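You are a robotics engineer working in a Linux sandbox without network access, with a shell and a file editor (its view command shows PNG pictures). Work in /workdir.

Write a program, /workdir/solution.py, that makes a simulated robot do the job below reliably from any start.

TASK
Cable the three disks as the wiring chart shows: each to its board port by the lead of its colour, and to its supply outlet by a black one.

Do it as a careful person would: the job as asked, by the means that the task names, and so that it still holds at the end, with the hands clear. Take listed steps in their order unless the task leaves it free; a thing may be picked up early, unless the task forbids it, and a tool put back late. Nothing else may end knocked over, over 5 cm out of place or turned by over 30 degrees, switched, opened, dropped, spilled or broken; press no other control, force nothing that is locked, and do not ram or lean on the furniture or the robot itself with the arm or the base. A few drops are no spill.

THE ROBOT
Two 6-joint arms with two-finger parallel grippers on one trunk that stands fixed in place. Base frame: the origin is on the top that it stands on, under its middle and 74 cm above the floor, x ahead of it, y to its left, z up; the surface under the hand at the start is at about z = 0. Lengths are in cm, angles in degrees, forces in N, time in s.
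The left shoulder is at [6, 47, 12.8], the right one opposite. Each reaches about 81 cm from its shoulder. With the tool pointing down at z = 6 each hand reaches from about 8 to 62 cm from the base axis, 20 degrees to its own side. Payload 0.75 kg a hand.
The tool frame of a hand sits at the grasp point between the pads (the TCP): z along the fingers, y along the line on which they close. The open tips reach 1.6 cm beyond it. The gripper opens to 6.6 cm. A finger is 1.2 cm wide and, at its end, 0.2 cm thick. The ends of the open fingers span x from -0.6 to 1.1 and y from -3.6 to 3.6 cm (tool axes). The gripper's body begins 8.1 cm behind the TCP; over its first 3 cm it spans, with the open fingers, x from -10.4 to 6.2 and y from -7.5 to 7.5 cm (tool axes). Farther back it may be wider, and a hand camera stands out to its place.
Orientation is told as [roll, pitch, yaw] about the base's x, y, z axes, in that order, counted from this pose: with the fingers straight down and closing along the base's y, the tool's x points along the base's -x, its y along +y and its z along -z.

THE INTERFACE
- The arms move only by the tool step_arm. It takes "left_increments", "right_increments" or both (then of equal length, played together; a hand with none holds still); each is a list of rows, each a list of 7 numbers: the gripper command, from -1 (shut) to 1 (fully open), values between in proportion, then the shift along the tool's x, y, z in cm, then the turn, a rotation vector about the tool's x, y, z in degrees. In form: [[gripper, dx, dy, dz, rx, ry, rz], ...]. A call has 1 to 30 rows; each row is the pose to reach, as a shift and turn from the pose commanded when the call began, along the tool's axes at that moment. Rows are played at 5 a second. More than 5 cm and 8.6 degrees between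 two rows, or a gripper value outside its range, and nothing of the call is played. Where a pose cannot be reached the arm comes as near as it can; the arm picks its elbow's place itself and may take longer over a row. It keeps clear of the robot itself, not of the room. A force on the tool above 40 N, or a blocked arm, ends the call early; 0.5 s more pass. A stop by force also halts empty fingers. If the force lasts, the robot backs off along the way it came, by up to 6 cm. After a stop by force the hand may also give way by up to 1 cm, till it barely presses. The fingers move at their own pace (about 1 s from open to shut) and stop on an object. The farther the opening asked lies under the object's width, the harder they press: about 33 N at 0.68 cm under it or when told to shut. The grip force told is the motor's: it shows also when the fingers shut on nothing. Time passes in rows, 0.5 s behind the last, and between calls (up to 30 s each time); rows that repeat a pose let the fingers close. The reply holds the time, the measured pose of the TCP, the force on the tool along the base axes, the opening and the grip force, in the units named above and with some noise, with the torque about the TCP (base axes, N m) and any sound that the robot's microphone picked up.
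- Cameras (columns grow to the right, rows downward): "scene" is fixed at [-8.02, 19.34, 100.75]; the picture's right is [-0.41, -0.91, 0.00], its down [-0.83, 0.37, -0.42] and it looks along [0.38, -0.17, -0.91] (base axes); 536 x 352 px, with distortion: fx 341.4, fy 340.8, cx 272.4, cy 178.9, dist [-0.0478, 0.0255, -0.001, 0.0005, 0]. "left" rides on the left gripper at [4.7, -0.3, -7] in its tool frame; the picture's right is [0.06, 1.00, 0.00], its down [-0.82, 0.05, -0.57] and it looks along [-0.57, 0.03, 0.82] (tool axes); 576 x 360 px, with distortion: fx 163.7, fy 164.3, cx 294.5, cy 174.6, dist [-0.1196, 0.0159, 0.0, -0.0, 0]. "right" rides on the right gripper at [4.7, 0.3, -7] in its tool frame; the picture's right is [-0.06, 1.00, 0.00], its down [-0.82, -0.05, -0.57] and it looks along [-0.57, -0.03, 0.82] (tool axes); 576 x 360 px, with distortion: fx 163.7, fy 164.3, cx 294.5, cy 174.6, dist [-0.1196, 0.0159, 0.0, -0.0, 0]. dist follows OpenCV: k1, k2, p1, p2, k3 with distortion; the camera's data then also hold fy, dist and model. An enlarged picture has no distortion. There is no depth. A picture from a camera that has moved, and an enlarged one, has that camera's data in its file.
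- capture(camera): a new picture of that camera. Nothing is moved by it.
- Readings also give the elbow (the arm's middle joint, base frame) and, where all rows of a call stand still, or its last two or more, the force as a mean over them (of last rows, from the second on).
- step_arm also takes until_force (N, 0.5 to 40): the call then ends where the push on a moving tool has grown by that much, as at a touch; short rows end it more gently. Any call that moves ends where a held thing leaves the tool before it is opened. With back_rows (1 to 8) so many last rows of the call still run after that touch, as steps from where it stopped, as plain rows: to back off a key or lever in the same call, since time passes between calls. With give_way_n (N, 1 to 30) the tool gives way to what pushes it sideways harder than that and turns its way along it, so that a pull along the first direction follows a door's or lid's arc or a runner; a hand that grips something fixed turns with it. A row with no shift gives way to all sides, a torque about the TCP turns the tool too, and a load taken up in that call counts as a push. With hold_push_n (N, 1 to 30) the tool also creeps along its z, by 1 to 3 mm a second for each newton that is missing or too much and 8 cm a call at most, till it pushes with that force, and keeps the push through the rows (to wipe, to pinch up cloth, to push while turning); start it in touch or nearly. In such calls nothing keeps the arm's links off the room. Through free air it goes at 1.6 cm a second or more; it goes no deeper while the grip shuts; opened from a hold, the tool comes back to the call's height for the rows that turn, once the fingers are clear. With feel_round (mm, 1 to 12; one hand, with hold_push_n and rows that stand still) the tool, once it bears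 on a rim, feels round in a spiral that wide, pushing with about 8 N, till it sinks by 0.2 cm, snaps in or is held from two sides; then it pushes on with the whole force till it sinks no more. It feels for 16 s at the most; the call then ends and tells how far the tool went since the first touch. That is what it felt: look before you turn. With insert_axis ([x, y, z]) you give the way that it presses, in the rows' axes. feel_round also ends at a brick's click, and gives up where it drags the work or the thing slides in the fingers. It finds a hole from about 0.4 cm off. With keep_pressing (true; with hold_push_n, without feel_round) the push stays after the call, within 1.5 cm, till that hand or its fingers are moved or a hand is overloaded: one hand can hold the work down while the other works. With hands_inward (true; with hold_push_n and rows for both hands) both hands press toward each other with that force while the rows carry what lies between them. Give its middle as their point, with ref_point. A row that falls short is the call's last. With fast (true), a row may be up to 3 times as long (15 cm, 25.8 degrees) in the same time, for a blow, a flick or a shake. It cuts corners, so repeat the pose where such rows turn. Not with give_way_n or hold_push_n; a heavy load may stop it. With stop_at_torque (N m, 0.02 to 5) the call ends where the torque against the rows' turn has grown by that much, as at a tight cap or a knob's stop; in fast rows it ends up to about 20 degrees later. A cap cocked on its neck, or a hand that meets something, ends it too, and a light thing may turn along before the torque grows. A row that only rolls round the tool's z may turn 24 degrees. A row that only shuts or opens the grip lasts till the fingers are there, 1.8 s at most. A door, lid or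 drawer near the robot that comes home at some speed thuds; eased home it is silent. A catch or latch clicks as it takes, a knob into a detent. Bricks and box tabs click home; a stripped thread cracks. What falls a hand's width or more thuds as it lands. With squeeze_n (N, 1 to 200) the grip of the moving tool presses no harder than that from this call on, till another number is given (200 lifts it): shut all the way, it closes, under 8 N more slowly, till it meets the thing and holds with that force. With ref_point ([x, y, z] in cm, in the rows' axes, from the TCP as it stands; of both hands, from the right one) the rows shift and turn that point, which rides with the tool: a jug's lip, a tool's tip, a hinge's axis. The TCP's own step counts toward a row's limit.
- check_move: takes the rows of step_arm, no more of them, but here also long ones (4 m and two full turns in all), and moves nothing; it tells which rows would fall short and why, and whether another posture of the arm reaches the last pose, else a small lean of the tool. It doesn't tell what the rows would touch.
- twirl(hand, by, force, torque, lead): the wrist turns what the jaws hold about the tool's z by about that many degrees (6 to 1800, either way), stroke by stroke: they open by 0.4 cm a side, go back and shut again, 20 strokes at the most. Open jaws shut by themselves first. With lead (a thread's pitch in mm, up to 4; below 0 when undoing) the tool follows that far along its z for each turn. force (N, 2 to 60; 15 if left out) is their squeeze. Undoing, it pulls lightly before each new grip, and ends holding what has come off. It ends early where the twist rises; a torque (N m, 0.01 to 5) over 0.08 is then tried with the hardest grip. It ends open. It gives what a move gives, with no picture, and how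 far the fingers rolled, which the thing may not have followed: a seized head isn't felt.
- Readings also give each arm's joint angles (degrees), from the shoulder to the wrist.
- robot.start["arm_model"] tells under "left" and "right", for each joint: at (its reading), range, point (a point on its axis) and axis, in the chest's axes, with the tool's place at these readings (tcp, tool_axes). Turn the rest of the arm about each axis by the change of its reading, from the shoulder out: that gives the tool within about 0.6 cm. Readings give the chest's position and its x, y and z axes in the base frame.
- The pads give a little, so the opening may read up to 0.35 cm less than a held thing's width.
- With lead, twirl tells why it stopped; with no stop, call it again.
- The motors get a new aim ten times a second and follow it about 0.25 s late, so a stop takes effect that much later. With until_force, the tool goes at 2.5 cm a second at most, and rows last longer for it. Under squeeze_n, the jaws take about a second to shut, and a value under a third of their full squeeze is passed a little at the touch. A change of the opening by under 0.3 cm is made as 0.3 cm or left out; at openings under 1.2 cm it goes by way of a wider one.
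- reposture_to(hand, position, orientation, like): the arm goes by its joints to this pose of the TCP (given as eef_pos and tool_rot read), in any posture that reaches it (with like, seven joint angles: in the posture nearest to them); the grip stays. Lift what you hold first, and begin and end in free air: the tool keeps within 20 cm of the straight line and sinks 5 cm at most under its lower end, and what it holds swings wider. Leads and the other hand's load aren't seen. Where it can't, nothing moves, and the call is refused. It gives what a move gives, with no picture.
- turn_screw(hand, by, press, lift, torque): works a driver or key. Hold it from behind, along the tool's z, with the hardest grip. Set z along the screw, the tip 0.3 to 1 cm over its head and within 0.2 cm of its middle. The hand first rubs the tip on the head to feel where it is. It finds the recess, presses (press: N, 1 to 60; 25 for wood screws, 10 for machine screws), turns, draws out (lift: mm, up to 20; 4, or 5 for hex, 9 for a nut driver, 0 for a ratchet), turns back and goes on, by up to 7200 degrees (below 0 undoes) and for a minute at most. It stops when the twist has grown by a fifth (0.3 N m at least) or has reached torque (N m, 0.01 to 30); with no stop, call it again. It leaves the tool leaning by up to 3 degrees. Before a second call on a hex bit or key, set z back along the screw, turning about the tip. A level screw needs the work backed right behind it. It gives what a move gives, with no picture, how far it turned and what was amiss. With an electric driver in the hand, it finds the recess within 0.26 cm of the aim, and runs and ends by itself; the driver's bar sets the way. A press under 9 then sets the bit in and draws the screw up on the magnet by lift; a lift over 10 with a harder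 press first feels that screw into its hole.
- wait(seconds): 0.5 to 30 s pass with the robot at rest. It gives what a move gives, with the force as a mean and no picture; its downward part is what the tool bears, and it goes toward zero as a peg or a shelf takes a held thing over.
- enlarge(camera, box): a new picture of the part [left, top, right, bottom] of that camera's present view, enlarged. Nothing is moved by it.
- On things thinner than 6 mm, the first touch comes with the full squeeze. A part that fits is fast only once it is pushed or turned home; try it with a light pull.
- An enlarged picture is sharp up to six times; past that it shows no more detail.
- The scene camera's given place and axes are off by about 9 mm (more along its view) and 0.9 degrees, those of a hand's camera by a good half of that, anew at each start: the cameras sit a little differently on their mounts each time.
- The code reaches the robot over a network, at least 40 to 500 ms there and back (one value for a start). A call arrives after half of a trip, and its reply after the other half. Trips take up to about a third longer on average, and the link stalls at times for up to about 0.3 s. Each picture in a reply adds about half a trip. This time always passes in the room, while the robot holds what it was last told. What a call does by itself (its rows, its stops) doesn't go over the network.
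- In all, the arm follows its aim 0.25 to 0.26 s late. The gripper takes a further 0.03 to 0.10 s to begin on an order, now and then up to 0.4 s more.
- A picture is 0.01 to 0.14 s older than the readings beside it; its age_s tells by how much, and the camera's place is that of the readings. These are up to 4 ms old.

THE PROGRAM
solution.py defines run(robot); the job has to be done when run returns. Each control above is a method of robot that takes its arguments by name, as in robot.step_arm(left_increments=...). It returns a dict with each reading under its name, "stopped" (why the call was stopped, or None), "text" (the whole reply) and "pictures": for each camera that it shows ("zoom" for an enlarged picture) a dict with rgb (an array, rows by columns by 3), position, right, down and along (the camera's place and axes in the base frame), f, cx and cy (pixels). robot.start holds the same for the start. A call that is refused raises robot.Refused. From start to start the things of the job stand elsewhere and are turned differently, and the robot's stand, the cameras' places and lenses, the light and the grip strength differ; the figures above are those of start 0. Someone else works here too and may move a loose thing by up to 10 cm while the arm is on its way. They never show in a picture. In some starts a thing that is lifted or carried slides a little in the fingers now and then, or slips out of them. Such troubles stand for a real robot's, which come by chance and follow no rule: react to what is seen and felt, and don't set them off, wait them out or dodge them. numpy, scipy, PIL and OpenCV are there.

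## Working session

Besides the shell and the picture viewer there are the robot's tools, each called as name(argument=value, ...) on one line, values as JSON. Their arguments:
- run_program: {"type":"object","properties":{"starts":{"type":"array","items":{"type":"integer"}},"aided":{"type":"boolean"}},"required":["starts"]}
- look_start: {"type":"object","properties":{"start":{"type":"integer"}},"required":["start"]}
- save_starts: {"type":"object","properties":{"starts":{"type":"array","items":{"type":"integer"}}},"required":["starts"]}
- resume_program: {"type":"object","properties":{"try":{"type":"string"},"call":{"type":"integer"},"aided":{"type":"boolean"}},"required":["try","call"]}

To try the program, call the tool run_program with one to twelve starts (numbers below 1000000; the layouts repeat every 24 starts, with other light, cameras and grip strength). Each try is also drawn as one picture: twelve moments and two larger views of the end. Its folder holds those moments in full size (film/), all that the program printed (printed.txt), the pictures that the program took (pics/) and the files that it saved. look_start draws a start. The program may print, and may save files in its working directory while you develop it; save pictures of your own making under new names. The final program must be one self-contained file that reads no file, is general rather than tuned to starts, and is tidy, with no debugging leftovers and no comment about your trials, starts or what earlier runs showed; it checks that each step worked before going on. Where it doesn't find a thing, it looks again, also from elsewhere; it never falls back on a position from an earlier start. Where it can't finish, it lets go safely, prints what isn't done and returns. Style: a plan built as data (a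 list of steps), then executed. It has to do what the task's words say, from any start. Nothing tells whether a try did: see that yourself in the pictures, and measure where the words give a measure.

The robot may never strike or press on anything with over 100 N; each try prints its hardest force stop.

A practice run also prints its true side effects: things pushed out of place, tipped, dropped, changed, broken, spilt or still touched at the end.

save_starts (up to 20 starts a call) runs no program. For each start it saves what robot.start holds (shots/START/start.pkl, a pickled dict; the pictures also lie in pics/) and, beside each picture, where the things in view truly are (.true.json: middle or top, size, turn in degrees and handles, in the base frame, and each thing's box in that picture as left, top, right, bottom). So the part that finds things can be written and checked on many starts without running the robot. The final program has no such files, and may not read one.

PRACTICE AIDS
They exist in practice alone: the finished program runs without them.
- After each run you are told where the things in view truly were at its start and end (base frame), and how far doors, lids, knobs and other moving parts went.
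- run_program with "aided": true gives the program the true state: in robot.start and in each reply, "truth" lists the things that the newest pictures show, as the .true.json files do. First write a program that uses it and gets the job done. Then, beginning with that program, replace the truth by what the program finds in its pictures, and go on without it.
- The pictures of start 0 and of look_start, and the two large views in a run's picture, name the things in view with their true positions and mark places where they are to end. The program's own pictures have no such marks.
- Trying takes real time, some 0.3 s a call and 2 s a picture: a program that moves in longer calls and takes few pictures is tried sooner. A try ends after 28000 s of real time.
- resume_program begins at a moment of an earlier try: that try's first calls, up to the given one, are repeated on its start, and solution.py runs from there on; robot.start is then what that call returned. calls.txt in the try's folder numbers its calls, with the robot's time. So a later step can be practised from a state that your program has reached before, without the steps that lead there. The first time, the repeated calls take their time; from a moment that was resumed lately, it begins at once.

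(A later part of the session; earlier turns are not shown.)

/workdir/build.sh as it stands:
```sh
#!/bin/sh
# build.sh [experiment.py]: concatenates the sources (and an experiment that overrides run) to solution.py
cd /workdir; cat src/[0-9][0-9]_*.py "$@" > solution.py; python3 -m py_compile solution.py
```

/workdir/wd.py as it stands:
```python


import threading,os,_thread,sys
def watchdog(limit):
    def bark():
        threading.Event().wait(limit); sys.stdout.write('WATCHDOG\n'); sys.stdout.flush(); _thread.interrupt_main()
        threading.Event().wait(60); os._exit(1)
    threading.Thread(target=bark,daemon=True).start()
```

```bash
cd /workdir && diff -r src_037 src
```

```text
diff -r src_037/50_arm.py src/50_arm.py
95a96,100
>     def within(self, angles, slack=1.0):
>         """Whether true joint angles keep this part of their margin from their limits and from a straight wrist."""
>         q, margin = angles - self.offsets, JOINT_MARGIN * slack
>         return (q > JOINT_LOW + margin).all() and (q < JOINT_HIGH - margin).all() and abs(q[4]) > STRAIGHT_WRIST + 1.25 * margin
> 
99,102c104
<         low, high = JOINT_LOW + JOINT_MARGIN * slack, JOINT_HIGH - JOINT_MARGIN * slack
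<         found = [q for q in self.chain.solve(hand @ inverse(self.bend))
<                  if (q - self.offsets > low).all() and (q - self.offsets < high).all()
<                  and abs(q[4] - self.offsets[4]) > STRAIGHT_WRIST + 5 * DEG * slack]
---
>         found = [q for q in self.chain.solve(hand @ inverse(self.bend)) if self.within(q, slack)]
diff -r src_037/60_body.py src/60_body.py
64c64,65
<         """Raise Trouble if the robot has stopped or an arm isn't where it was told to be."""
---
>         """Raise Trouble if the robot has stopped or fallen short, or an arm isn't where it was told to be."""
>         stopped = reply["stopped"] or " ".join(re.findall(".*out of reach.*", reply["text"]))
67c68
<         if reply["stopped"] or astray:
---
>         if stopped or astray:
72c73
<             raise Trouble(reply["stopped"] or f"the {astray[0].side} arm hasn't followed")
---
>             raise Trouble(stopped or f"the {astray[0].side} arm hasn't followed")
diff -r src_037/65_survey.py src/65_survey.py
16c16
< def watch(body, arm, target, azimuth, pitch, distance):
---
> def watch(body, arm, target, azimuth, pitch, distance, turns=(0, -20, 20, -45, 45, -75, 75)):
19,20c19
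<              for stretch in (1, 1.2, 0.85, 1.45) for tilt in (0, -12, 12, -25, 25)
<              for turn in (0, -20, 20, -45, 45, -75, 75))
---
>              for stretch in (1, 1.2, 0.85, 1.45) for tilt in (0, -12, 12, -25, 25) for turn in turns)
diff -r src_037/70_lead.py src/70_lead.py
106a107,124
>     def chord(self, angles):
>         """From where the cable runs free at the disk's end to where it does at the other."""
>         return self.ends[1].anchor(angles)[0] - self.ends[0].anchor(angles)[0]
> 
>     def stage(self, goals, part):
>         """Joint angles of both arms, this part of the way to goals, at which the cable has swung round
>         by that part and is still stretched out."""
>         def split(angles):
>             return dict(zip(goals, angles.reshape(2, 6)))
> 
>         chords, shares = np.array([self.chord({}), self.chord(goals)]), np.array([1 - part, part])
>         lengths = np.linalg.norm(chords, axis=1)
>         chord = unit(shares / lengths @ chords) * (shares @ lengths)
>         plain = np.concatenate([shares @ [arm.aim, goal] for arm, goal in goals.items()])
>         plain[4::6] = np.copysign(np.maximum(np.abs(plain[4::6]), 2 * STRAIGHT_WRIST), plain[4::6])
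>         weights = np.tile([6, 6, 6, 60, 60, 60], 2)
>         return split(least_squares(lambda angles: np.r_[self.chord(split(angles)) - chord, weights * (angles - plain)], plain).x)
> 
diff -r src_037/75_taking.py src/75_taking.py
167a168,174
> def draw_clear(body, arm):
>     """Raise a hand as high as it goes, and toward the robot, so that its lead comes out from among the wiring."""
>     hand, back = arm.hand_at(arm.aim), -body.room.tray[:3, 0]
>     carry(body, arm, ([raised(hand, np.clip(22 - hand[2, 3], 0, 8)), shifted(hand, UP * (height - hand[2, 3]) + back * shift)]
>                       for height, shift in itertools.product(range(56, 23, -4), (6, 12, 18)) if height > hand[2, 3]))
> 
> 
253a261,268
> def hold_high(body, end):
>     """Hold a lead so high that it comes off any cable that it may have come to rest on."""
>     arm, x = end.arm, apply(body.room.tray, (-17, 0, 0))[0]
>     postures = (holding_up(end, np.array([x, -arm.chain.sign * y, z]), outward(arm) + turn * DEG)
>                 for z, y, turn in itertools.product((27, 23), (8, 16), (0, -40, 40)))
>     body.travel(*[{arm: angles} for angles in postures if angles is not None][:3])
> 
> 
258a274,275
>     if lead.failures[take]:
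>         attempt(hold_high, body, end)
diff -r src_037/80_plugging.py src/80_plugging.py
51a52,63
> def carry_between(body, lead, choices):
>     """Take both hands to one of choices by stages, so that the cable between them forms no loop that could catch on a hand."""
>     for part in (1 / 4, 1 / 3, 1 / 2) * bool(choices):
>         stage = lead.stage(choices[0], part)
>         now, then, last = body.room.margins({arm: np.array([arm.aim, stage[arm], choices[0][arm]]) for arm in stage}).T
>         in_range = all(arm.within(angles) for arm, angles in stage.items())
>         note("stage", in_range, then)
>         if in_range and (then > np.minimum(np.minimum(now, last), 0) - 0.8).all() and body.travel(stage, *choices) is not stage:
>             return
>     body.travel(*choices)
> 
> 
153c165,169
<     return -shoulder[2] - NOSE if share > 0.5 and abs(shoulder[1]) < 0.2 else 0.9 - 0.8 * share
---
>     face = picture.project(apply(tray @ end.socket, grid((kind.thickness / 2, 0, -1.9), (0, 0.6, 0.8), 0.1)))
>     if end.colour != "black" and sample(colour_masks(picture)[end.colour], face[None]).mean() < 0.1:
>         share = min(share, 0.45)
>     out = -shoulder[2] - NOSE
>     return out if share > 0.5 and abs(shoulder[1]) < 0.2 and out > -0.32 else 0.9 - 0.8 * share
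180c196
<         body.travel(*({arm: path[0], other.arm: angles} for angles in waiting_postures(room, lead, other, arm, path)[:5]))
---
>         carry_between(body, lead, [{arm: path[0], other.arm: angles} for angles in waiting_postures(room, lead, other, arm, path)[:5]])
214,216c230
<     hand, back = raised(arm.hand_at(arm.aim), 8), -room.tray[:3, 0]
<     carry(body, arm, ([hand, shifted(hand, UP * (height - hand[2, 3]) + back * shift)]
<                       for height, shift in itertools.product((48, 40, 32, 24), (6, 12, 18))))
---
>     draw_clear(body, arm)
diff -r src_037/95_job.py src/95_job.py
29a30,34
>     attempt(check_tray, body)
>     for end in lead.ends:
>         if lead.other(end).state == "hanging" and end.plug[2, 3] > DISK_TOP and body.room.distances(
>                 end.anchor({})[0] * (1, 1, 0) + 5 * UP, True) < 3:
>             attempt(draw_clear, body, end.arm)
83a89,90
>     rest(body, *body.arms)
>     check_tray(body)
87,89c94,96
<         for turn, end in itertools.product((15, 40, -10, 60), own):
<             if min(doubts[end], default=1) > 0.15 and watch(
<                     body, arm, middle_of(end.place), yaw_of(room.tray) + arm.chain.sign * turn * DEG, 52 * DEG, 22):
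---
>         for turn, end in itertools.product((15, 35, -10, 50), own):
>             azimuth = yaw_of(room.tray) + arm.chain.sign * turn * DEG
>             if min(doubts[end], default=1) > 0.15 and watch(body, arm, middle_of(end.place), azimuth, 52 * DEG, 22, (0, -10, 10)):
```

```bash
cd /workdir && export OMP_NUM_THREADS=1 && ./build.sh wd.py xlib.py && cat sim.py | head -120 && (timeout 560 python3 sim.py "range(0,24,2)" > s1.txt 2>&1 & timeout 560 python3 sim.py "range(1,24,2)" > s2.txt 2>&1; wait; cut -c1-220 s1.txt s2.txt)
```

```text
import dev
from dev import *
import traceback
G=dev.__dict__; G['note']=lambda *a:None; G['snapshot']=lambda *a:None; G['U6']=np.ones(6); rng=np.random.default_rng(1)
class Pic:
    e={}
    def __init__(s,c): s.camera=c
ROWS=[0]; SING=[0]
def play(self,paths,hold=0,strain=None):
    ROWS[0]+=len(next(iter(paths.values()))); SING[0]+=np.any([np.abs(np.array(r)[:,4])<STRAIGHT_WRIST for r in paths.values()],axis=0).sum()
    for arm,rows in paths.items():
        arm.told=arm.joints=rows[-1]-arm.offsets; arm.reading=arm.command=arm.chain.tool(arm.told)
        if arm.opening>0: arm.width=arm.opening
def grip(self,arm,opening,**o): arm.opening=opening; arm.width=opening or 1.48
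Body.play=play; Body.grip=grip; Body.wait=lambda s,t:None; Body.look=Body.peer=lambda s,arm,*a,**k:Pic(arm.hand@arm.mount); Body.get_in_step=lambda s,a:setattr(a,"in_step",True); G["check_tray"]=lambda *a:0; G['check_grip']=lambda *a:None
G['check_hold']=lambda b,e:None
G['refit_plug']=lambda p,c,k,g,s,e:(g,0.9)
HID={}
def hanging(pics,colour,kind,guess,reach):
    end=[e for e in BODY.room.lead.ends if e.state=='hanging'][0]; holder=BODY.room.lead.other(end).arm; key=id(end.place)
    if key not in HID: HID[key]=(end.place,inverse(holder.hand)@pose(rng.normal(0,1.5,3))@end.place@motion(np.r_[0,0,0,rng.normal(0,8,2)*DEG,rng.normal(0,20)*DEG]))
    return 0.7,holder.hand@HID[key][1]
G['hanging_plug']=hanging
G['sight_socket']=lambda body,arm,end,plug: body.room.tray@end.socket
G['push']=lambda b,a,e,s,spot:set_down(b,a,e,s) or True
G['standing_out']=lambda *a:0.0
_way=Room.way
def way(self,goals):
    t=time.time(); r=_way(self,goals)
    if DBG and (r is None or time.time()-t>3):
        paths={a:np.linspace(a.aim,q,9) for a,q in goals.items()}
        print('   way',r is not None,round(time.time()-t,1),[(a.side,(a.aim/DEG).round(),(q/DEG).round()) for a,q in goals.items()]); print(self.margins(paths).round(1))
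    return r
Room.way=way; DBG=len(sys.argv)>2 and sys.argv[2]=='d'
def layout(n):
    f='layouts.pkl'; D=pickle.load(open(f,'rb')) if glob.glob(f) else {}
    return D[n]
def simulate(n,order=ORDER,verbose=False):
    global BODY
    tray,chart,plugs=layout(n); body=BODY=Body(FakeRobot(n)); room=body.room; room.tray,room.chart=tray,chart
    body.plugs=[Sighting(s,c,{'data':DATA,'wide':WIDE,'thick':THICK}[k],T,0) for s,c,k,T in plugs]
    PL=list(body.plugs)
    for arm in body.arms: play(body,{arm:REST[None]})
    leads=leads_for(room,{1:('red',1,1),2:('yellow',2,2),3:('blue',3,3)}); t0=time.time(); ROWS[0]=SING[0]=0; out=[]
    for k in order:
        lead=room.lead=leads[k]; body.plugs=[p for p in PL if p.colour==lead.colour]; s=f'{lead.colour[:3]}{k[0]}:'
        try:
            for step in plan_lead(body,lead):
                s+=f' {step.action.__name__[:4]}-{step.arm.side[0]}{lead.ends.index(step.end)}'; t=time.time()
                if step.action is pick: near=sorted((o for o in PL if o.colour==lead.colour),key=lambda o:gap(o.place,step.details[0].place)[0])[:2]; PL=[o for o in PL if not any(o is k for k in near)]
                step.action(body,lead,step.end,step.arm,*step.details)
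                if time.time()-t>4: s+=f'[{time.time()-t:.0f}s]'
        except Trouble as e:
            s+=f' !!{e} @'+'/'.join(f.name for f in traceback.extract_tb(e.__traceback__)[1:])
            for arm in body.arms: arm.opening=OPEN; arm.load=np.zeros(3); play(body,{arm:REST[None]})
        out.append(s)
    print(n,tray[:2,3],f'{time.time()-t0:.0f}s rows',ROWS[0],'singular',SING[0]); print('   '+'\n   '.join(s for s in out if verbose or '!!' in s or '[' in s))
if __name__=='__main__':
    for n in eval(sys.argv[1]): simulate(n,verbose=len(sys.argv)>2)
0 [34.28 -5.07] 25s rows 3490 singular 52
   
2 [28.07 -5.75] 31s rows 3112 singular 49
   
4 [36.78  0.38] 20s rows 3288 singular 44
   bla3: pick-r1 hand-l1 take-r0 !!the right arm can't get at the hanging plug @take/find_in_reach
6 [27.93  0.53] 31s rows 3371 singular 45
   bla2: pick-r1 take-l0[7s] plug-l0 plug-r1
8 [27.61 -5.87] 26s rows 3307 singular 36
   red1: pick-l0 take-r1 plug-l0[5s] plug-r1
10 [32.61 -4.77] 24s rows 3538 singular 58
   
12 [33.5  -6.96] 27s rows 3301 singular 54
   red1: pick-l0 take-r1 plug-l0[5s] plug-r1
14 [28.41  0.11] 22s rows 3210 singular 52
   yel2: pick-l0 take-r1 !!the right arm can't get at the hanging plug @take/find_in_reach
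   bla1: pick-r1 take-l0 plug-l0[4s] plug-r1
16 [ 28.28 -26.6 ] 32s rows 4223 singular 39
   
18 [33.92 -5.32] 19s rows 3363 singular 29
   
20 [24.85 -2.25] 30s rows 3191 singular 51
   red1: pick-l0 take-r1[4s] plug-l0 plug-r1
22 [26.64 -6.33] 22s rows 3396 singular 47
   
1 [31.16 -6.34] 23s rows 3250 singular 35
   
3 [32.22 -7.33] 25s rows 3541 singular 60
   
5 [23.03 -6.43] 40s rows 3535 singular 65
   bla1: pick-r1 take-l0[6s] plug-l0 plug-r1
   red1: pick-l0 take-r1[4s] plug-l0[4s] plug-r1
7 [ 32.37 -10.37] 23s rows 3379 singular 68
   
9 [29.42 -0.87] 33s rows 3492 singular 67
   bla1: pick-r1 take-l0 plug-l0[5s] plug-r1
   red1: pick-l0 take-r1 plug-l0[6s] plug-r1
11 [28.5  -0.35] 27s rows 3323 singular 39
   
13 [32.33 -5.79] 26s rows 3507 singular 45
   red1: pick-l0 take-r1 plug-l0[5s] plug-r1
15 [24.69 -1.13] 28s rows 3375 singular 32
   bla1: pick-r1 take-l0[4s] plug-l0 plug-r1
17 [35.89 -6.72] 21s rows 3256 singular 52
   
19 [31.63 -5.72] 22s rows 3503 singular 41
   
21 [26.36 -6.31] 32s rows 3568 singular 39
   bla1: pick-r0 hand-l0 take-r1 let_-l0[4s] take-l0 plug-l0 plug-r1
   red1: pick-l0 take-r1 plug-l0[6s] plug-r1
23 [32.71 -2.07] 18s rows 3535 singular 44
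   
```

```bash
cd /workdir && cat src/10_geometry.py src/50_arm.py src/55_room.py
```

```text
"""Cable three disks to their board ports and supply outlets, as the wiring chart shows.

Lengths are in cm, angles in radians unless a name or a comment says otherwise.
Poses are 4 x 4 matrices.
"""
import collections
import copy
import itertools
import math
import re

import cv2
import numpy as np
from scipy import ndimage
from scipy.optimize import least_squares
from scipy.spatial.transform import Rotation

DEG = math.pi / 180
UP = np.array([0.0, 0.0, 1.0])


class Trouble(Exception):
    """A step did not work."""


def attempt(action, *arguments):
    """Tells whether an action went through without trouble."""
    try:
        action(*arguments)
    except Trouble as trouble:
        print(f"{action.__name__}: {trouble}")
        return False
    return True


# ---------------------------------------------------------------- geometry

def unit(v):
    v = np.asarray(v, float)
    return v / np.linalg.norm(v)


def pose(position=(0, 0, 0), rotation=None):
    T = np.eye(4)
    T[:3, 3] = position
    if rotation is not None:
        T[:3, :3] = rotation
    return T


def inverse(T):
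    return pose(-T[:3, :3].T @ T[:3, 3], T[:3, :3].T)


def apply(T, points):
    return np.asarray(points, float) @ T[:3, :3].T + T[:3, 3]


def shifted(T, shift):
    return pose(T[:3, 3] + shift, T[:3, :3])


def rot_in_plane(a, i, j):
    R = np.zeros(np.shape(a) + (3, 3))
    R[..., i, i] = R[..., j, j] = np.cos(a)
    R[..., j, i], R[..., i, j], R[..., 3 - i - j, 3 - i - j] = np.sin(a), -np.sin(a), 1.0
    return R


def rot_y(a):
    return rot_in_plane(a, 2, 0)


def rot_z(a):
    return rot_in_plane(a, 0, 1)


def pointing(azimuth, pitch):
    """Axes whose z points down, swung up by pitch toward the azimuth, with y level."""
    return rot_z(azimuth) @ rot_y(math.pi - pitch)


def rot(vector):
    return cv2.Rodrigues(np.asarray(vector, float))[0]


def rotvec(R):
    return Rotation.from_matrix(R).as_rotvec()


def axes(z, y):
    """The rotation with this z axis whose y axis is nearest to y."""
    z = unit(z)
    y = unit(np.asarray(y, float) - z * np.dot(y, z))
    return np.column_stack([np.cross(y, z), y, z])


def heading(a):
    return np.array([math.cos(a), math.sin(a), 0.0])


def yaw_of(T):
    return math.atan2(T[1, 0], T[0, 0])


def wrap(a, period=2 * math.pi):
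    return (a + period / 2) % period - period / 2


def difference(A, B):
    """Shift and turn from A to B, along A's axes."""
    D = inverse(A) @ B
    return np.r_[D[:3, 3], rotvec(D[:3, :3])]


def motion(d):
    return pose(d[:3], rot(d[3:]))


def between(A, B, t):
    return A @ motion(difference(A, B) * t)


def gap(A, B):
    """Distance and angle between two poses."""
    d = difference(A, B)
    return np.linalg.norm(d[:3]), np.linalg.norm(d[3:])


# ---------------------------------------------------------------- kinematics

UPPER_ARM, FOREARM, HAND, CRANK = math.hypot(30, 6), 30.0, 20.0, math.atan2(6, 30)
# The ranges within which an arm follows its rows freely.
JOINT_LOW = np.array([-175, -104, 32, -175, -89, -175]) * DEG
JOINT_HIGH = np.array([175, 70, 158, 175, 126, 175]) * DEG


class Chain:
    """The six joints of one arm. sign is 1 for the right arm and -1 for its mirror image."""

    def __init__(self, shoulder, sign):
        self.shoulder, self.sign = np.asarray(shoulder, float), sign

    def links(self, q):
        """Elbow, wrist, TCP and tool axes for one set of joint angles or for rows of them."""
        q = np.transpose(q)
        swing = rot_z(self.sign * q[0])
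        elbow = self.shoulder + (swing @ rot_y(q[1] + CRANK))[..., 2] * UPPER_ARM
        forearm = swing @ rot_y(q[1] + q[2])
        wrist = elbow + forearm[..., 2] * FOREARM
        R = forearm @ rot_z(self.sign * q[3]) @ rot_y(q[4]) @ rot_z(self.sign * q[5])
        return elbow, wrist, wrist + R[..., 2] * HAND, R

    def tool(self, q):
        return pose(*self.links(q)[2:])

    def solve(self, T):
        """The two sets of joint angles that give the tool this pose, or none."""
        d = T[:3, 3] - T[:3, 2] * HAND - self.shoulder
        c = (d @ d - UPPER_ARM ** 2 - FOREARM ** 2) / (2 * UPPER_ARM * FOREARM)
        if abs(c) > 1:
            return []
        bend, swing = math.acos(c), math.atan2(d[1], d[0])
        lean = math.atan2(math.hypot(d[0], d[1]), d[2]) - math.atan2(
            FOREARM * math.sin(bend), UPPER_ARM + FOREARM * c)
        M = (rot_z(swing) @ rot_y(lean + bend)).T @ T[:3, :3]
        return [np.array([self.sign * swing, lean - CRANK, bend + CRANK,
                          self.sign * math.atan2(k * M[1, 2], k * M[0, 2]),
                          k * math.acos(min(1.0, max(-1.0, M[2, 2]))),
                          self.sign * math.atan2(k * M[2, 1], -k * M[2, 0])]) for k in (1, -1)]


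# ---------------------------------------------------------------- the arms

OPEN, TIP = 6.6, 1.6
FINGERS = pose((0.3, 0, 0.1))  # the hand's frame, on the fingers' middle line, in the tool frame
SIGHT = rot_y(-8 * DEG)[:, 2]  # the camera's line of sight past the fingers, in the tool's axes
# By how much the command must lead a joint that falls or rises, for friction and weight.
LEAD_FALLING = np.array([-0.12, -1.5, -0.6, -0.4, -0.35, -0.1]) * DEG
LEAD_RISING = np.array([0.12, -0.2, -0.2, 0.1, 0.3, 0.1]) * DEG
STIFFNESS = np.array([150, 250, 350, 70, 100, 20]) * 100  # of the joints, in N cm per radian
JOINT_MARGIN = 4 * DEG
STRAIGHT_WRIST = 10 * DEG  # with the wrist bent less than this, the tool's pose doesn't fix the joints


def camera_pose(data):
    return pose(data["position"], Rotation.from_matrix(
        np.column_stack([data["right"], data["down"], data["along"]])).as_matrix())


def frame(lens, camera, points):
    """The box round these points in the picture of a camera with this lens and pose."""
    local = apply(inverse(camera), points)
    xy = local[:, :2] / np.maximum(local[:, 2:], 1.0)
    r2 = np.minimum((xy ** 2).sum(1, keepdims=True), 6)
    pixels = xy * (1 + lens["dist"][0] * r2 + lens["dist"][1] * r2 ** 2) * lens["f"] + (lens["cx"], lens["cy"])
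    size = np.array(lens["rgb"].shape[1::-1], float)
    low, high = np.clip(pixels.min(0), 0, size), np.clip(pixels.max(0), 0, size)
    half = size * max(((high - low) / size).max(), 1 / 6) / 2
    middle = np.clip((low + high) / 2, half, size - half)
    return np.r_[middle - half, middle + half].tolist()


def finger_corners(opening, side):
    """The corners of a fingertip's outline as its camera sees it, from outside to inside."""
    y = opening / 2
    return [(1.02, side * (y + 1.57), TIP - 3), (0.52, side * y, TIP),
            (-0.52, side * y, TIP), (-2.0, side * (y + 0.41), TIP - 4)]


def finger_shape(opening):
    shape = Shape()
    for side in (1, -1):
        corners = finger_corners(opening, side)
        for edge, outside in zip(outline(corners), ((3, 0, 5), (0, 0, 5), (-2, 0, 0))):
            shape.add([edge], outside)
    return shape


class Arm:
    """One arm: what it was told, what it reads, and where its fingers and its camera truly are.

    The true joint angles are the readings plus offsets; bend leads from the tool frame that they
    give to the hand's frame at the fingers; mount is the camera's pose in the hand's frame."""

    def __init__(self, side, start):
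        self.side, self.lens = side, start["pictures"][side]
        shoulder = np.add(start["chest position"], start["arm_model"][side]["point"][1])
        self.chain = Chain(shoulder, 1 if side == "right" else -1)
        self.offsets, self.bend = np.zeros(6), FINGERS
        self.read(start)
        self.given_mount = inverse(self.reading) @ camera_pose(self.lens)
        self.mount = inverse(FINGERS) @ self.given_mount
        self.opening, self.load, self.miss = OPEN, np.zeros(3), np.eye(4)
        self.in_step = False  # whether the arm's command is known exactly
        self.take_command(self.reading, self.joints)

    def read(self, reply):
        def value(name):
            return np.array(reply[f"{self.side}_{name}"], float)

        turn = Rotation.from_euler("xyz", value("tool_rot"), degrees=True).as_matrix()
        self.reading = pose(value("eef_pos"), turn @ pointing(0, 0))
        self.joints = np.delete(value("joint angles"), 2) * DEG
        self.width, self.force = float(value("gripper_width")), value("contact_force")

    def take_command(self, tool, near):
        """Note that the arm is told to be at this pose of the tool, with its joints near these."""
        self.command, self.lead, self.strain = tool, np.zeros(6), np.zeros(6)
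        self.told = next((q for q in self.chain.solve(tool) if np.abs(q - near).max() < 5 * DEG), near)

    def truly(self, reading, joints):
        """The hand's pose for a reading of the tool's pose and of the joints."""
        return reading @ inverse(self.chain.tool(joints)) @ self.hand_at(joints + self.offsets)

    def hand_at(self, angles):
        return self.chain.tool(angles) @ self.bend

    @property
    def hand(self):
        return self.truly(self.reading, self.joints)

    @property
    def aim(self):
        """The true joint angles that the present command stands for."""
        return self.told + self.offsets

    def within(self, angles, slack=1.0):
        """Whether true joint angles keep this part of their margin from their limits and from a straight wrist."""
        q, margin = angles - self.offsets, JOINT_MARGIN * slack
        return (q > JOINT_LOW + margin).all() and (q < JOINT_HIGH - margin).all() and abs(q[4]) > STRAIGHT_WRIST + 1.25 * margin

    def postures(self, hand, near=None, slack=1.0):
        """The joint angles within range that put the hand at this pose, nearest first."""
        near = self.aim if near is None else near
        found = [q for q in self.chain.solve(hand @ inverse(self.bend)) if self.within(q, slack)]
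        return sorted(found, key=lambda q: np.abs(q - near).sum())

    def track(self, hands, start=None, slack=1.0):
        """Joint angles along straight lines through these poses, or None if the arm can't follow."""
        path = [self.aim if start is None else start]
        for goal in hands:
            origin = self.hand_at(path[-1])
            distance, angle = gap(origin, goal)
            count = math.ceil(max(distance / 1.5, angle / (5 * DEG), 1))
            for k in range(1, count + 1):
                found = self.postures(between(origin, goal, k / count), path[-1], slack)
                if not found or np.abs(found[0] - path[-1]).max() > 35 * DEG:
                    return None
                path.append(found[0])

    def strain_for(self, point, force):
        """By how much the joints' commands must lead them for the hand to press at a point of its frame."""
        moves = [apply(self.hand_at(self.aim + step), point) - apply(self.hand_at(self.aim), point) for step in 1e-4 * np.eye(6)]
        return np.array(moves) @ force / 1e-4 / STIFFNESS

    def rows(self, path, strains):
        """Rows of step_arm for a path of true joint angles, and the state after the last of them."""
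        told, lead, rows = self.told, self.lead, []
        for angles, strain in zip(path, strains):
            lead = np.clip(lead + 3 * (angles - self.offsets - told), LEAD_FALLING, LEAD_RISING)
            told = angles - self.offsets
            command = self.chain.tool(told + lead + strain)
            step = difference(self.command, command)
            rows.append([self.opening / OPEN * 2 - 1, *step[:3].tolist(), *(step[3:] / DEG).tolist()])
        return rows, (told, lead, strain, command)

    def watching(self, target, azimuth, pitch, distance):
        """The hand's pose in which its camera looks past the fingers at a target."""
        R = pointing(azimuth, pitch)
        return pose(target - R @ (self.mount[:3, 3] + distance * SIGHT), R)

    def cover_fingers(self, picture):
        for side in (1, -1):
            corners = picture.pixels(apply(inverse(self.mount), finger_corners(self.width, side)))
            inner = corners[3] + unit(corners[3] - corners[2]) * 1500
            polygon = np.vstack([corners[0] + (side * 1500, 0), corners, inner, inner + (side * 1500, 0)])
            polygon = polygon.round().astype(np.int32)
            cv2.fillPoly(picture.covered, [polygon], 1)
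            cv2.polylines(picture.covered, [polygon], True, 1, 5)

    def find_mount(self, pictures):
        """Tie the camera to the open fingers, from like pictures of them against unlike grounds."""
        first = pictures[0]
        rgb = np.max([picture.rgb for picture in pictures], axis=0)
        picture = Picture({"rgb": rgb, "f": first.f, "cx": first.centre[0], "cy": first.centre[1]}, self.given_mount)
        shape, best = finger_shape(self.width), (-1.0, None)
        for depth in np.arange(-2.0, 2.01, 0.2):
            place = pose((0, 0, depth)) @ inverse(self.given_mount) @ FINGERS
            slide, score = best_slide(shape, picture, place, 96)
            if score > best[0]:
                best = (score, shifted(place, (*(slide * apply(place, (0, 0, TIP))[2] / picture.f), 0)))
        spread = np.array([1, 1, 1, 0.02 * DEG, 0.02 * DEG, 0.02 * DEG])
        place, _ = fit_shape(shape, [(picture, np.eye(4))], best[1], spread, (12, 8, 6))
        spread[3:] = 0.4 * DEG
        place, share = fit_shape(shape, [(picture, np.eye(4))], place, spread, (4, 3, 2))
        if share < 0.6:
            raise Trouble(f"the {self.side} camera doesn't show its fingers clearly")
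        self.mount = inverse(place)


def calibrate(arms, sightings, tray):
    """Fit the arms' offsets and the tray's pose to sightings of the tray; returns that pose.

    A sighting holds the arm, its reading, its joint readings and the tray's pose in its camera."""
    spread = np.r_[[0.6, 0.3, 0.5, 1, 1, 1], [0.15] * 3, [0.3] * 3] * np.r_[[2 * DEG] * 6, [1] * 3, [DEG] * 3]
    middle = pose((0, 0, 4))

    def adopt(x):
        for arm, part in zip(arms, x[4:].reshape(2, 12) * spread):
            arm.offsets, arm.bend = part[:6], FINGERS @ motion(part[6:])
        return pose((tray[0, 3] + x[0], tray[1, 3] + x[1], x[2]), rot_z(x[3] * DEG + yaw_of(tray)))

    def residuals(x):
        place = adopt(x) @ middle
        errors = np.array([difference(place, arm.truly(reading, joints) @ arm.mount @ seen @ middle)
                           for arm, reading, joints, seen in sightings]) / np.r_[[0.15] * 3, [0.35 * DEG] * 3]
        return np.r_[(errors / (1 + errors ** 2 / 9) ** 0.25).ravel(), x[2] / 0.2, x[4:]]

    return adopt(least_squares(residuals, np.zeros(28), max_nfev=8).x)


# ---------------------------------------------------------------- free space

# Boxes that the arms keep out of: in the tray's frame, and in the base frame while that is unknown.
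ON_TRAY = [PLATE[:5] + (BOARD[5],), HEAT_SINK, SUPPLY, (8.1, 9.7, -14.3, 14.3, 0, 12.0)]
BEHIND_TRAY = [(14.5, 60, -35, 28, 0, 14), (19, 60, -35, 28, 0, 24), (24, 60, -35, 28, 0, 36)]
UNKNOWN = [(12, 80, -45, 25, 0, 13), (45, 80, -45, 25, 0, 24), (50, 80, -45, 25, 0, 36)]
POLE = (np.zeros(3), np.array([-23.3, 0, 60]), 5.0)
TABLE_EDGE = -5.0


def hand_spheres(opening):
    """Spheres (x, y, z, radius) in the tool's axes that together stand for the hand."""
    y = opening / 2
    half = [(x, y + out, z, r) for width, out, z, r in (
        (0.4, 0.1, 1.4, 0.2), (0.9, 0.4, -0.2, 0.4), (1.4, 0.8, -2.2, 0.7), (2.0, 1.3, -4.8, 1.0))
        for x in (-width, width)]
    half += [(x, y, z, 0.8) for y in (1.4, 4.2, 6.9) for x, z in ((-1.6, -7.9), (1.6, -7.9), (-2.4, -9.3), (2.4, -9.3))]
    half += [(-10.9, 1.1, -11.0, 1.1), (-7.8, 1.1, -12.2, 1.4), (-10.4, 1.1, -13.4, 1.3), (0, 1, -13, 4), (0, 1, -18, 4)]
    return np.array(half + [(x, -y, z, r) for x, y, z, r in half] + [(5.1, 0, -8.1, 1.1)])


def spheres(arm, angles, opening=None):
    """The centres of the spheres that stand for an arm, for rows of joint angles, and their radii.

    The hand is taken as it is, or as empty if an opening is given."""
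    elbow, wrist, tcp, R = arm.chain.links(angles)
    hand = hand_spheres(opening) if opening else np.vstack([hand_spheres(max(arm.width, arm.opening)), (*arm.load, 0.3)])
    t = np.linspace(0.2, 1, 5)[:, None]
    centres = [tcp[:, None] + apply(arm.bend, hand[:, :3]) @ R.transpose(0, 2, 1),
               elbow[:, None] + t * (wrist - elbow)[:, None],
               arm.chain.shoulder + t * (elbow - arm.chain.shoulder)[:, None]]
    return np.concatenate(centres, 1), np.r_[hand[:, 3], [4.2] * 10]


def box_distances(boxes, points):
    boxes = np.asarray(boxes, float)
    beyond = np.maximum(boxes[:, 0::2] - points[..., None, :], points[..., None, :] - boxes[:, 1::2])
    return (np.linalg.norm(np.maximum(beyond, 0), axis=-1) + np.minimum(beyond.max(-1), 0)).min(-1)


class Room:
    """Tells how far the arms are from the furniture and from each other, and finds ways for them."""

    def __init__(self, arms):
        self.arms, self.tray, self.chart, self.wiring, self.lead = arms, None, None, [], None
        self.feet, self.posts = ([(x - r, x + r, y - r, y + r, 0, top) for r, top in sizes for x, y, _ in (
            arm.chain.shoulder for arm in arms)] for sizes in ([(9, 2)], [(6, 17), (3, 90)]))
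        self.random, self.doubt = np.random.default_rng(0), 0

    def vaguely(self, value):
        """A cost or merit, blurred after troubles so that other choices get their turn."""
        return self.random.normal(value, 0.3 * min(self.doubt, 3))

    def best_first(self, options):
        """What follows the merit in each option, by falling merit."""
        return [option[1] for option in sorted(options, key=lambda option: self.vaguely(-option[0]))]

    def distances(self, points, wiring=False):
        """From points to the nearest thing that stands on the table."""
        foot, top, radius = POLE
        along = np.clip((points - foot) @ unit(top - foot), 0, None)
        pole = np.linalg.norm(points - foot - along[..., None] * unit(top - foot), axis=-1) - radius
        things = [(np.eye(4), self.feet + UNKNOWN * (self.tray is None))]
        if self.tray is not None:
            things.append((self.tray, ON_TRAY + self.wiring * wiring + BEHIND_TRAY * (self.chart is None)))
        if self.chart is not None:
            things += [(self.chart, [STAND]), (self.chart @ CARD, [SHEET])]
        return np.min([pole] + [box_distances(boxes, apply(inverse(place), points)) for place, boxes in things], axis=0)

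    def backdrop(self, eye, point):
        """By how much the line of sight misses dark things beyond a point."""
        ray = unit(point - eye)
        line = point + np.linspace(0.1, 1, 10)[:, None] * ray * point[2] / max(-ray[2], point[2] / 60)
        feet = np.array([arm.chain.shoulder for arm in self.arms]) * (1, 1, 0.5)
        return min(self.distances(line).min(), np.linalg.norm(line[:, None] - feet, axis=2).min() - 12,
                   line[-1, 0] - TABLE_EDGE + line[-1, 2])

    def clearance(self, paths, wiring=False, opening=None):
        """The least gap to the table and the things on it at each row of paths, a dict of rows of
        joint angles for the arms that move."""
        gaps = []
        for arm, rows in paths.items():
            centres, radii = spheres(arm, np.atleast_2d(rows), opening)
            gaps += [(np.minimum(self.distances(centres, wiring), centres[..., 2]) - radii).min(1),
                     (box_distances(self.posts, centres[:, :-10]) - radii[:-10]).min(1)]
        return np.min(gaps, axis=0)

    def apart(self, paths):
        """The least gap between the arms at each row of paths."""
        (a, ra), (b, rb) = (spheres(arm, np.atleast_2d(paths.get(arm, arm.aim))) for arm in self.arms)
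        square = (a * a).sum(2)[:, :, None] + (b * b).sum(2)[:, None] - 2 * a @ b.transpose(0, 2, 1)
        return (np.sqrt(np.maximum(square, 0)) - ra[:, None] - rb).min((1, 2))

    def margins(self, paths):
        """By how much the arms are clear of things, each other and the wiring, and the lead in hand is at ease."""
        clear = self.clearance(paths) - 2.5
        return np.vstack([clear, self.apart(paths) - 2.5, self.clearance(paths, True) if self.wiring else clear,
                          self.lead.slack(paths) if self.lead else clear])

    def way(self, goals):
        """Corners of a free way to goals, a dict of joint angles; None if there is none.

        Random trees grow from both ends till they meet. Near its ends a way needs no more room than
        there is. A wrist may be straight only in passing."""
        arms, weights = list(goals), np.tile([45, 45, 35, 14, 20, 10], len(goals))
        start, end, low, high = (np.concatenate(rows) * weights for rows in zip(*(
            (arm.aim, goals[arm], JOINT_LOW + JOINT_MARGIN + arm.offsets, JOINT_HIGH - JOINT_MARGIN + arm.offsets)
            for arm in arms)))

        def split(rows):
            return dict(zip(arms, np.split(np.array(rows) / weights, len(arms), axis=1)))

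        def free_part(a, b):
            """The rows on the line from a to b up to the first that isn't free, and whether that is all of them."""
            rows = np.linspace(a, b, int(np.linalg.norm(b - a) / 1.5) + 2)
            away = np.linalg.norm(rows[:, None] - [start, end], axis=2)
            free = (self.margins(split(rows)) > np.minimum((ends[:, None] + 0.08 * away).min(2), 0) - 0.3).all(0)
            for arm, angles in split(rows).items():
                turns = np.abs(angles[-1] - angles[0])
                free &= (np.abs(angles[:, 4] - arm.offsets[4]) > STRAIGHT_WRIST) | (turns[4] >= 0.5 * turns.max())
            return (rows, True) if free.all() else (rows[:free.argmin()], False)

        def grow(tree, target, reach):
            """Extend the branch that ends nearest to target. Returns it, and whether it has got there."""
            branch = tree[np.linalg.norm([branch[-1] for branch in tree] - target, axis=1).argmin()]
            rows, whole = free_part(branch[-1], branch[-1] + (target - branch[-1]) * min(
                1, reach / (np.linalg.norm(target - branch[-1]) + 1e-9)))
            if whole or len(rows) > 2:
                branch = branch + [rows[-1 if whole else -2]]
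                tree.append(branch)
            return branch, whole

        def shortened(corners):
            for _ in range(60 * (len(corners) > 2)):
                at = np.sort(self.random.uniform(-0.3, len(corners) - 0.7, 2).clip(0, len(corners) - 1))
                a, b = rows_at(at, corners)
                if math.ceil(at[1]) - math.floor(at[0]) > 1 and free_part(a, b)[1]:
                    corners = corners[:math.ceil(at[0])] + [a, b] + corners[math.floor(at[1]) + 1:]
            return split(corners)

        ends, trees = self.margins(split([start, end])), ([[start]], [[end]])
        if free_part(start, end)[1]:
            return split([start, end])
        for turn in range(1200):
            target = start + (end - start) * self.random.uniform() + self.random.normal(0, min(5 + turn / 12, 30), len(start))
            branch, _ = grow(trees[turn % 2], np.clip(target, low, high), 20)
            other, met = grow(trees[1 - turn % 2], branch[-1], math.inf)
            if met:
                return shortened((branch + other[-2::-1])[::-1 if turn % 2 else 1])
        return None
```

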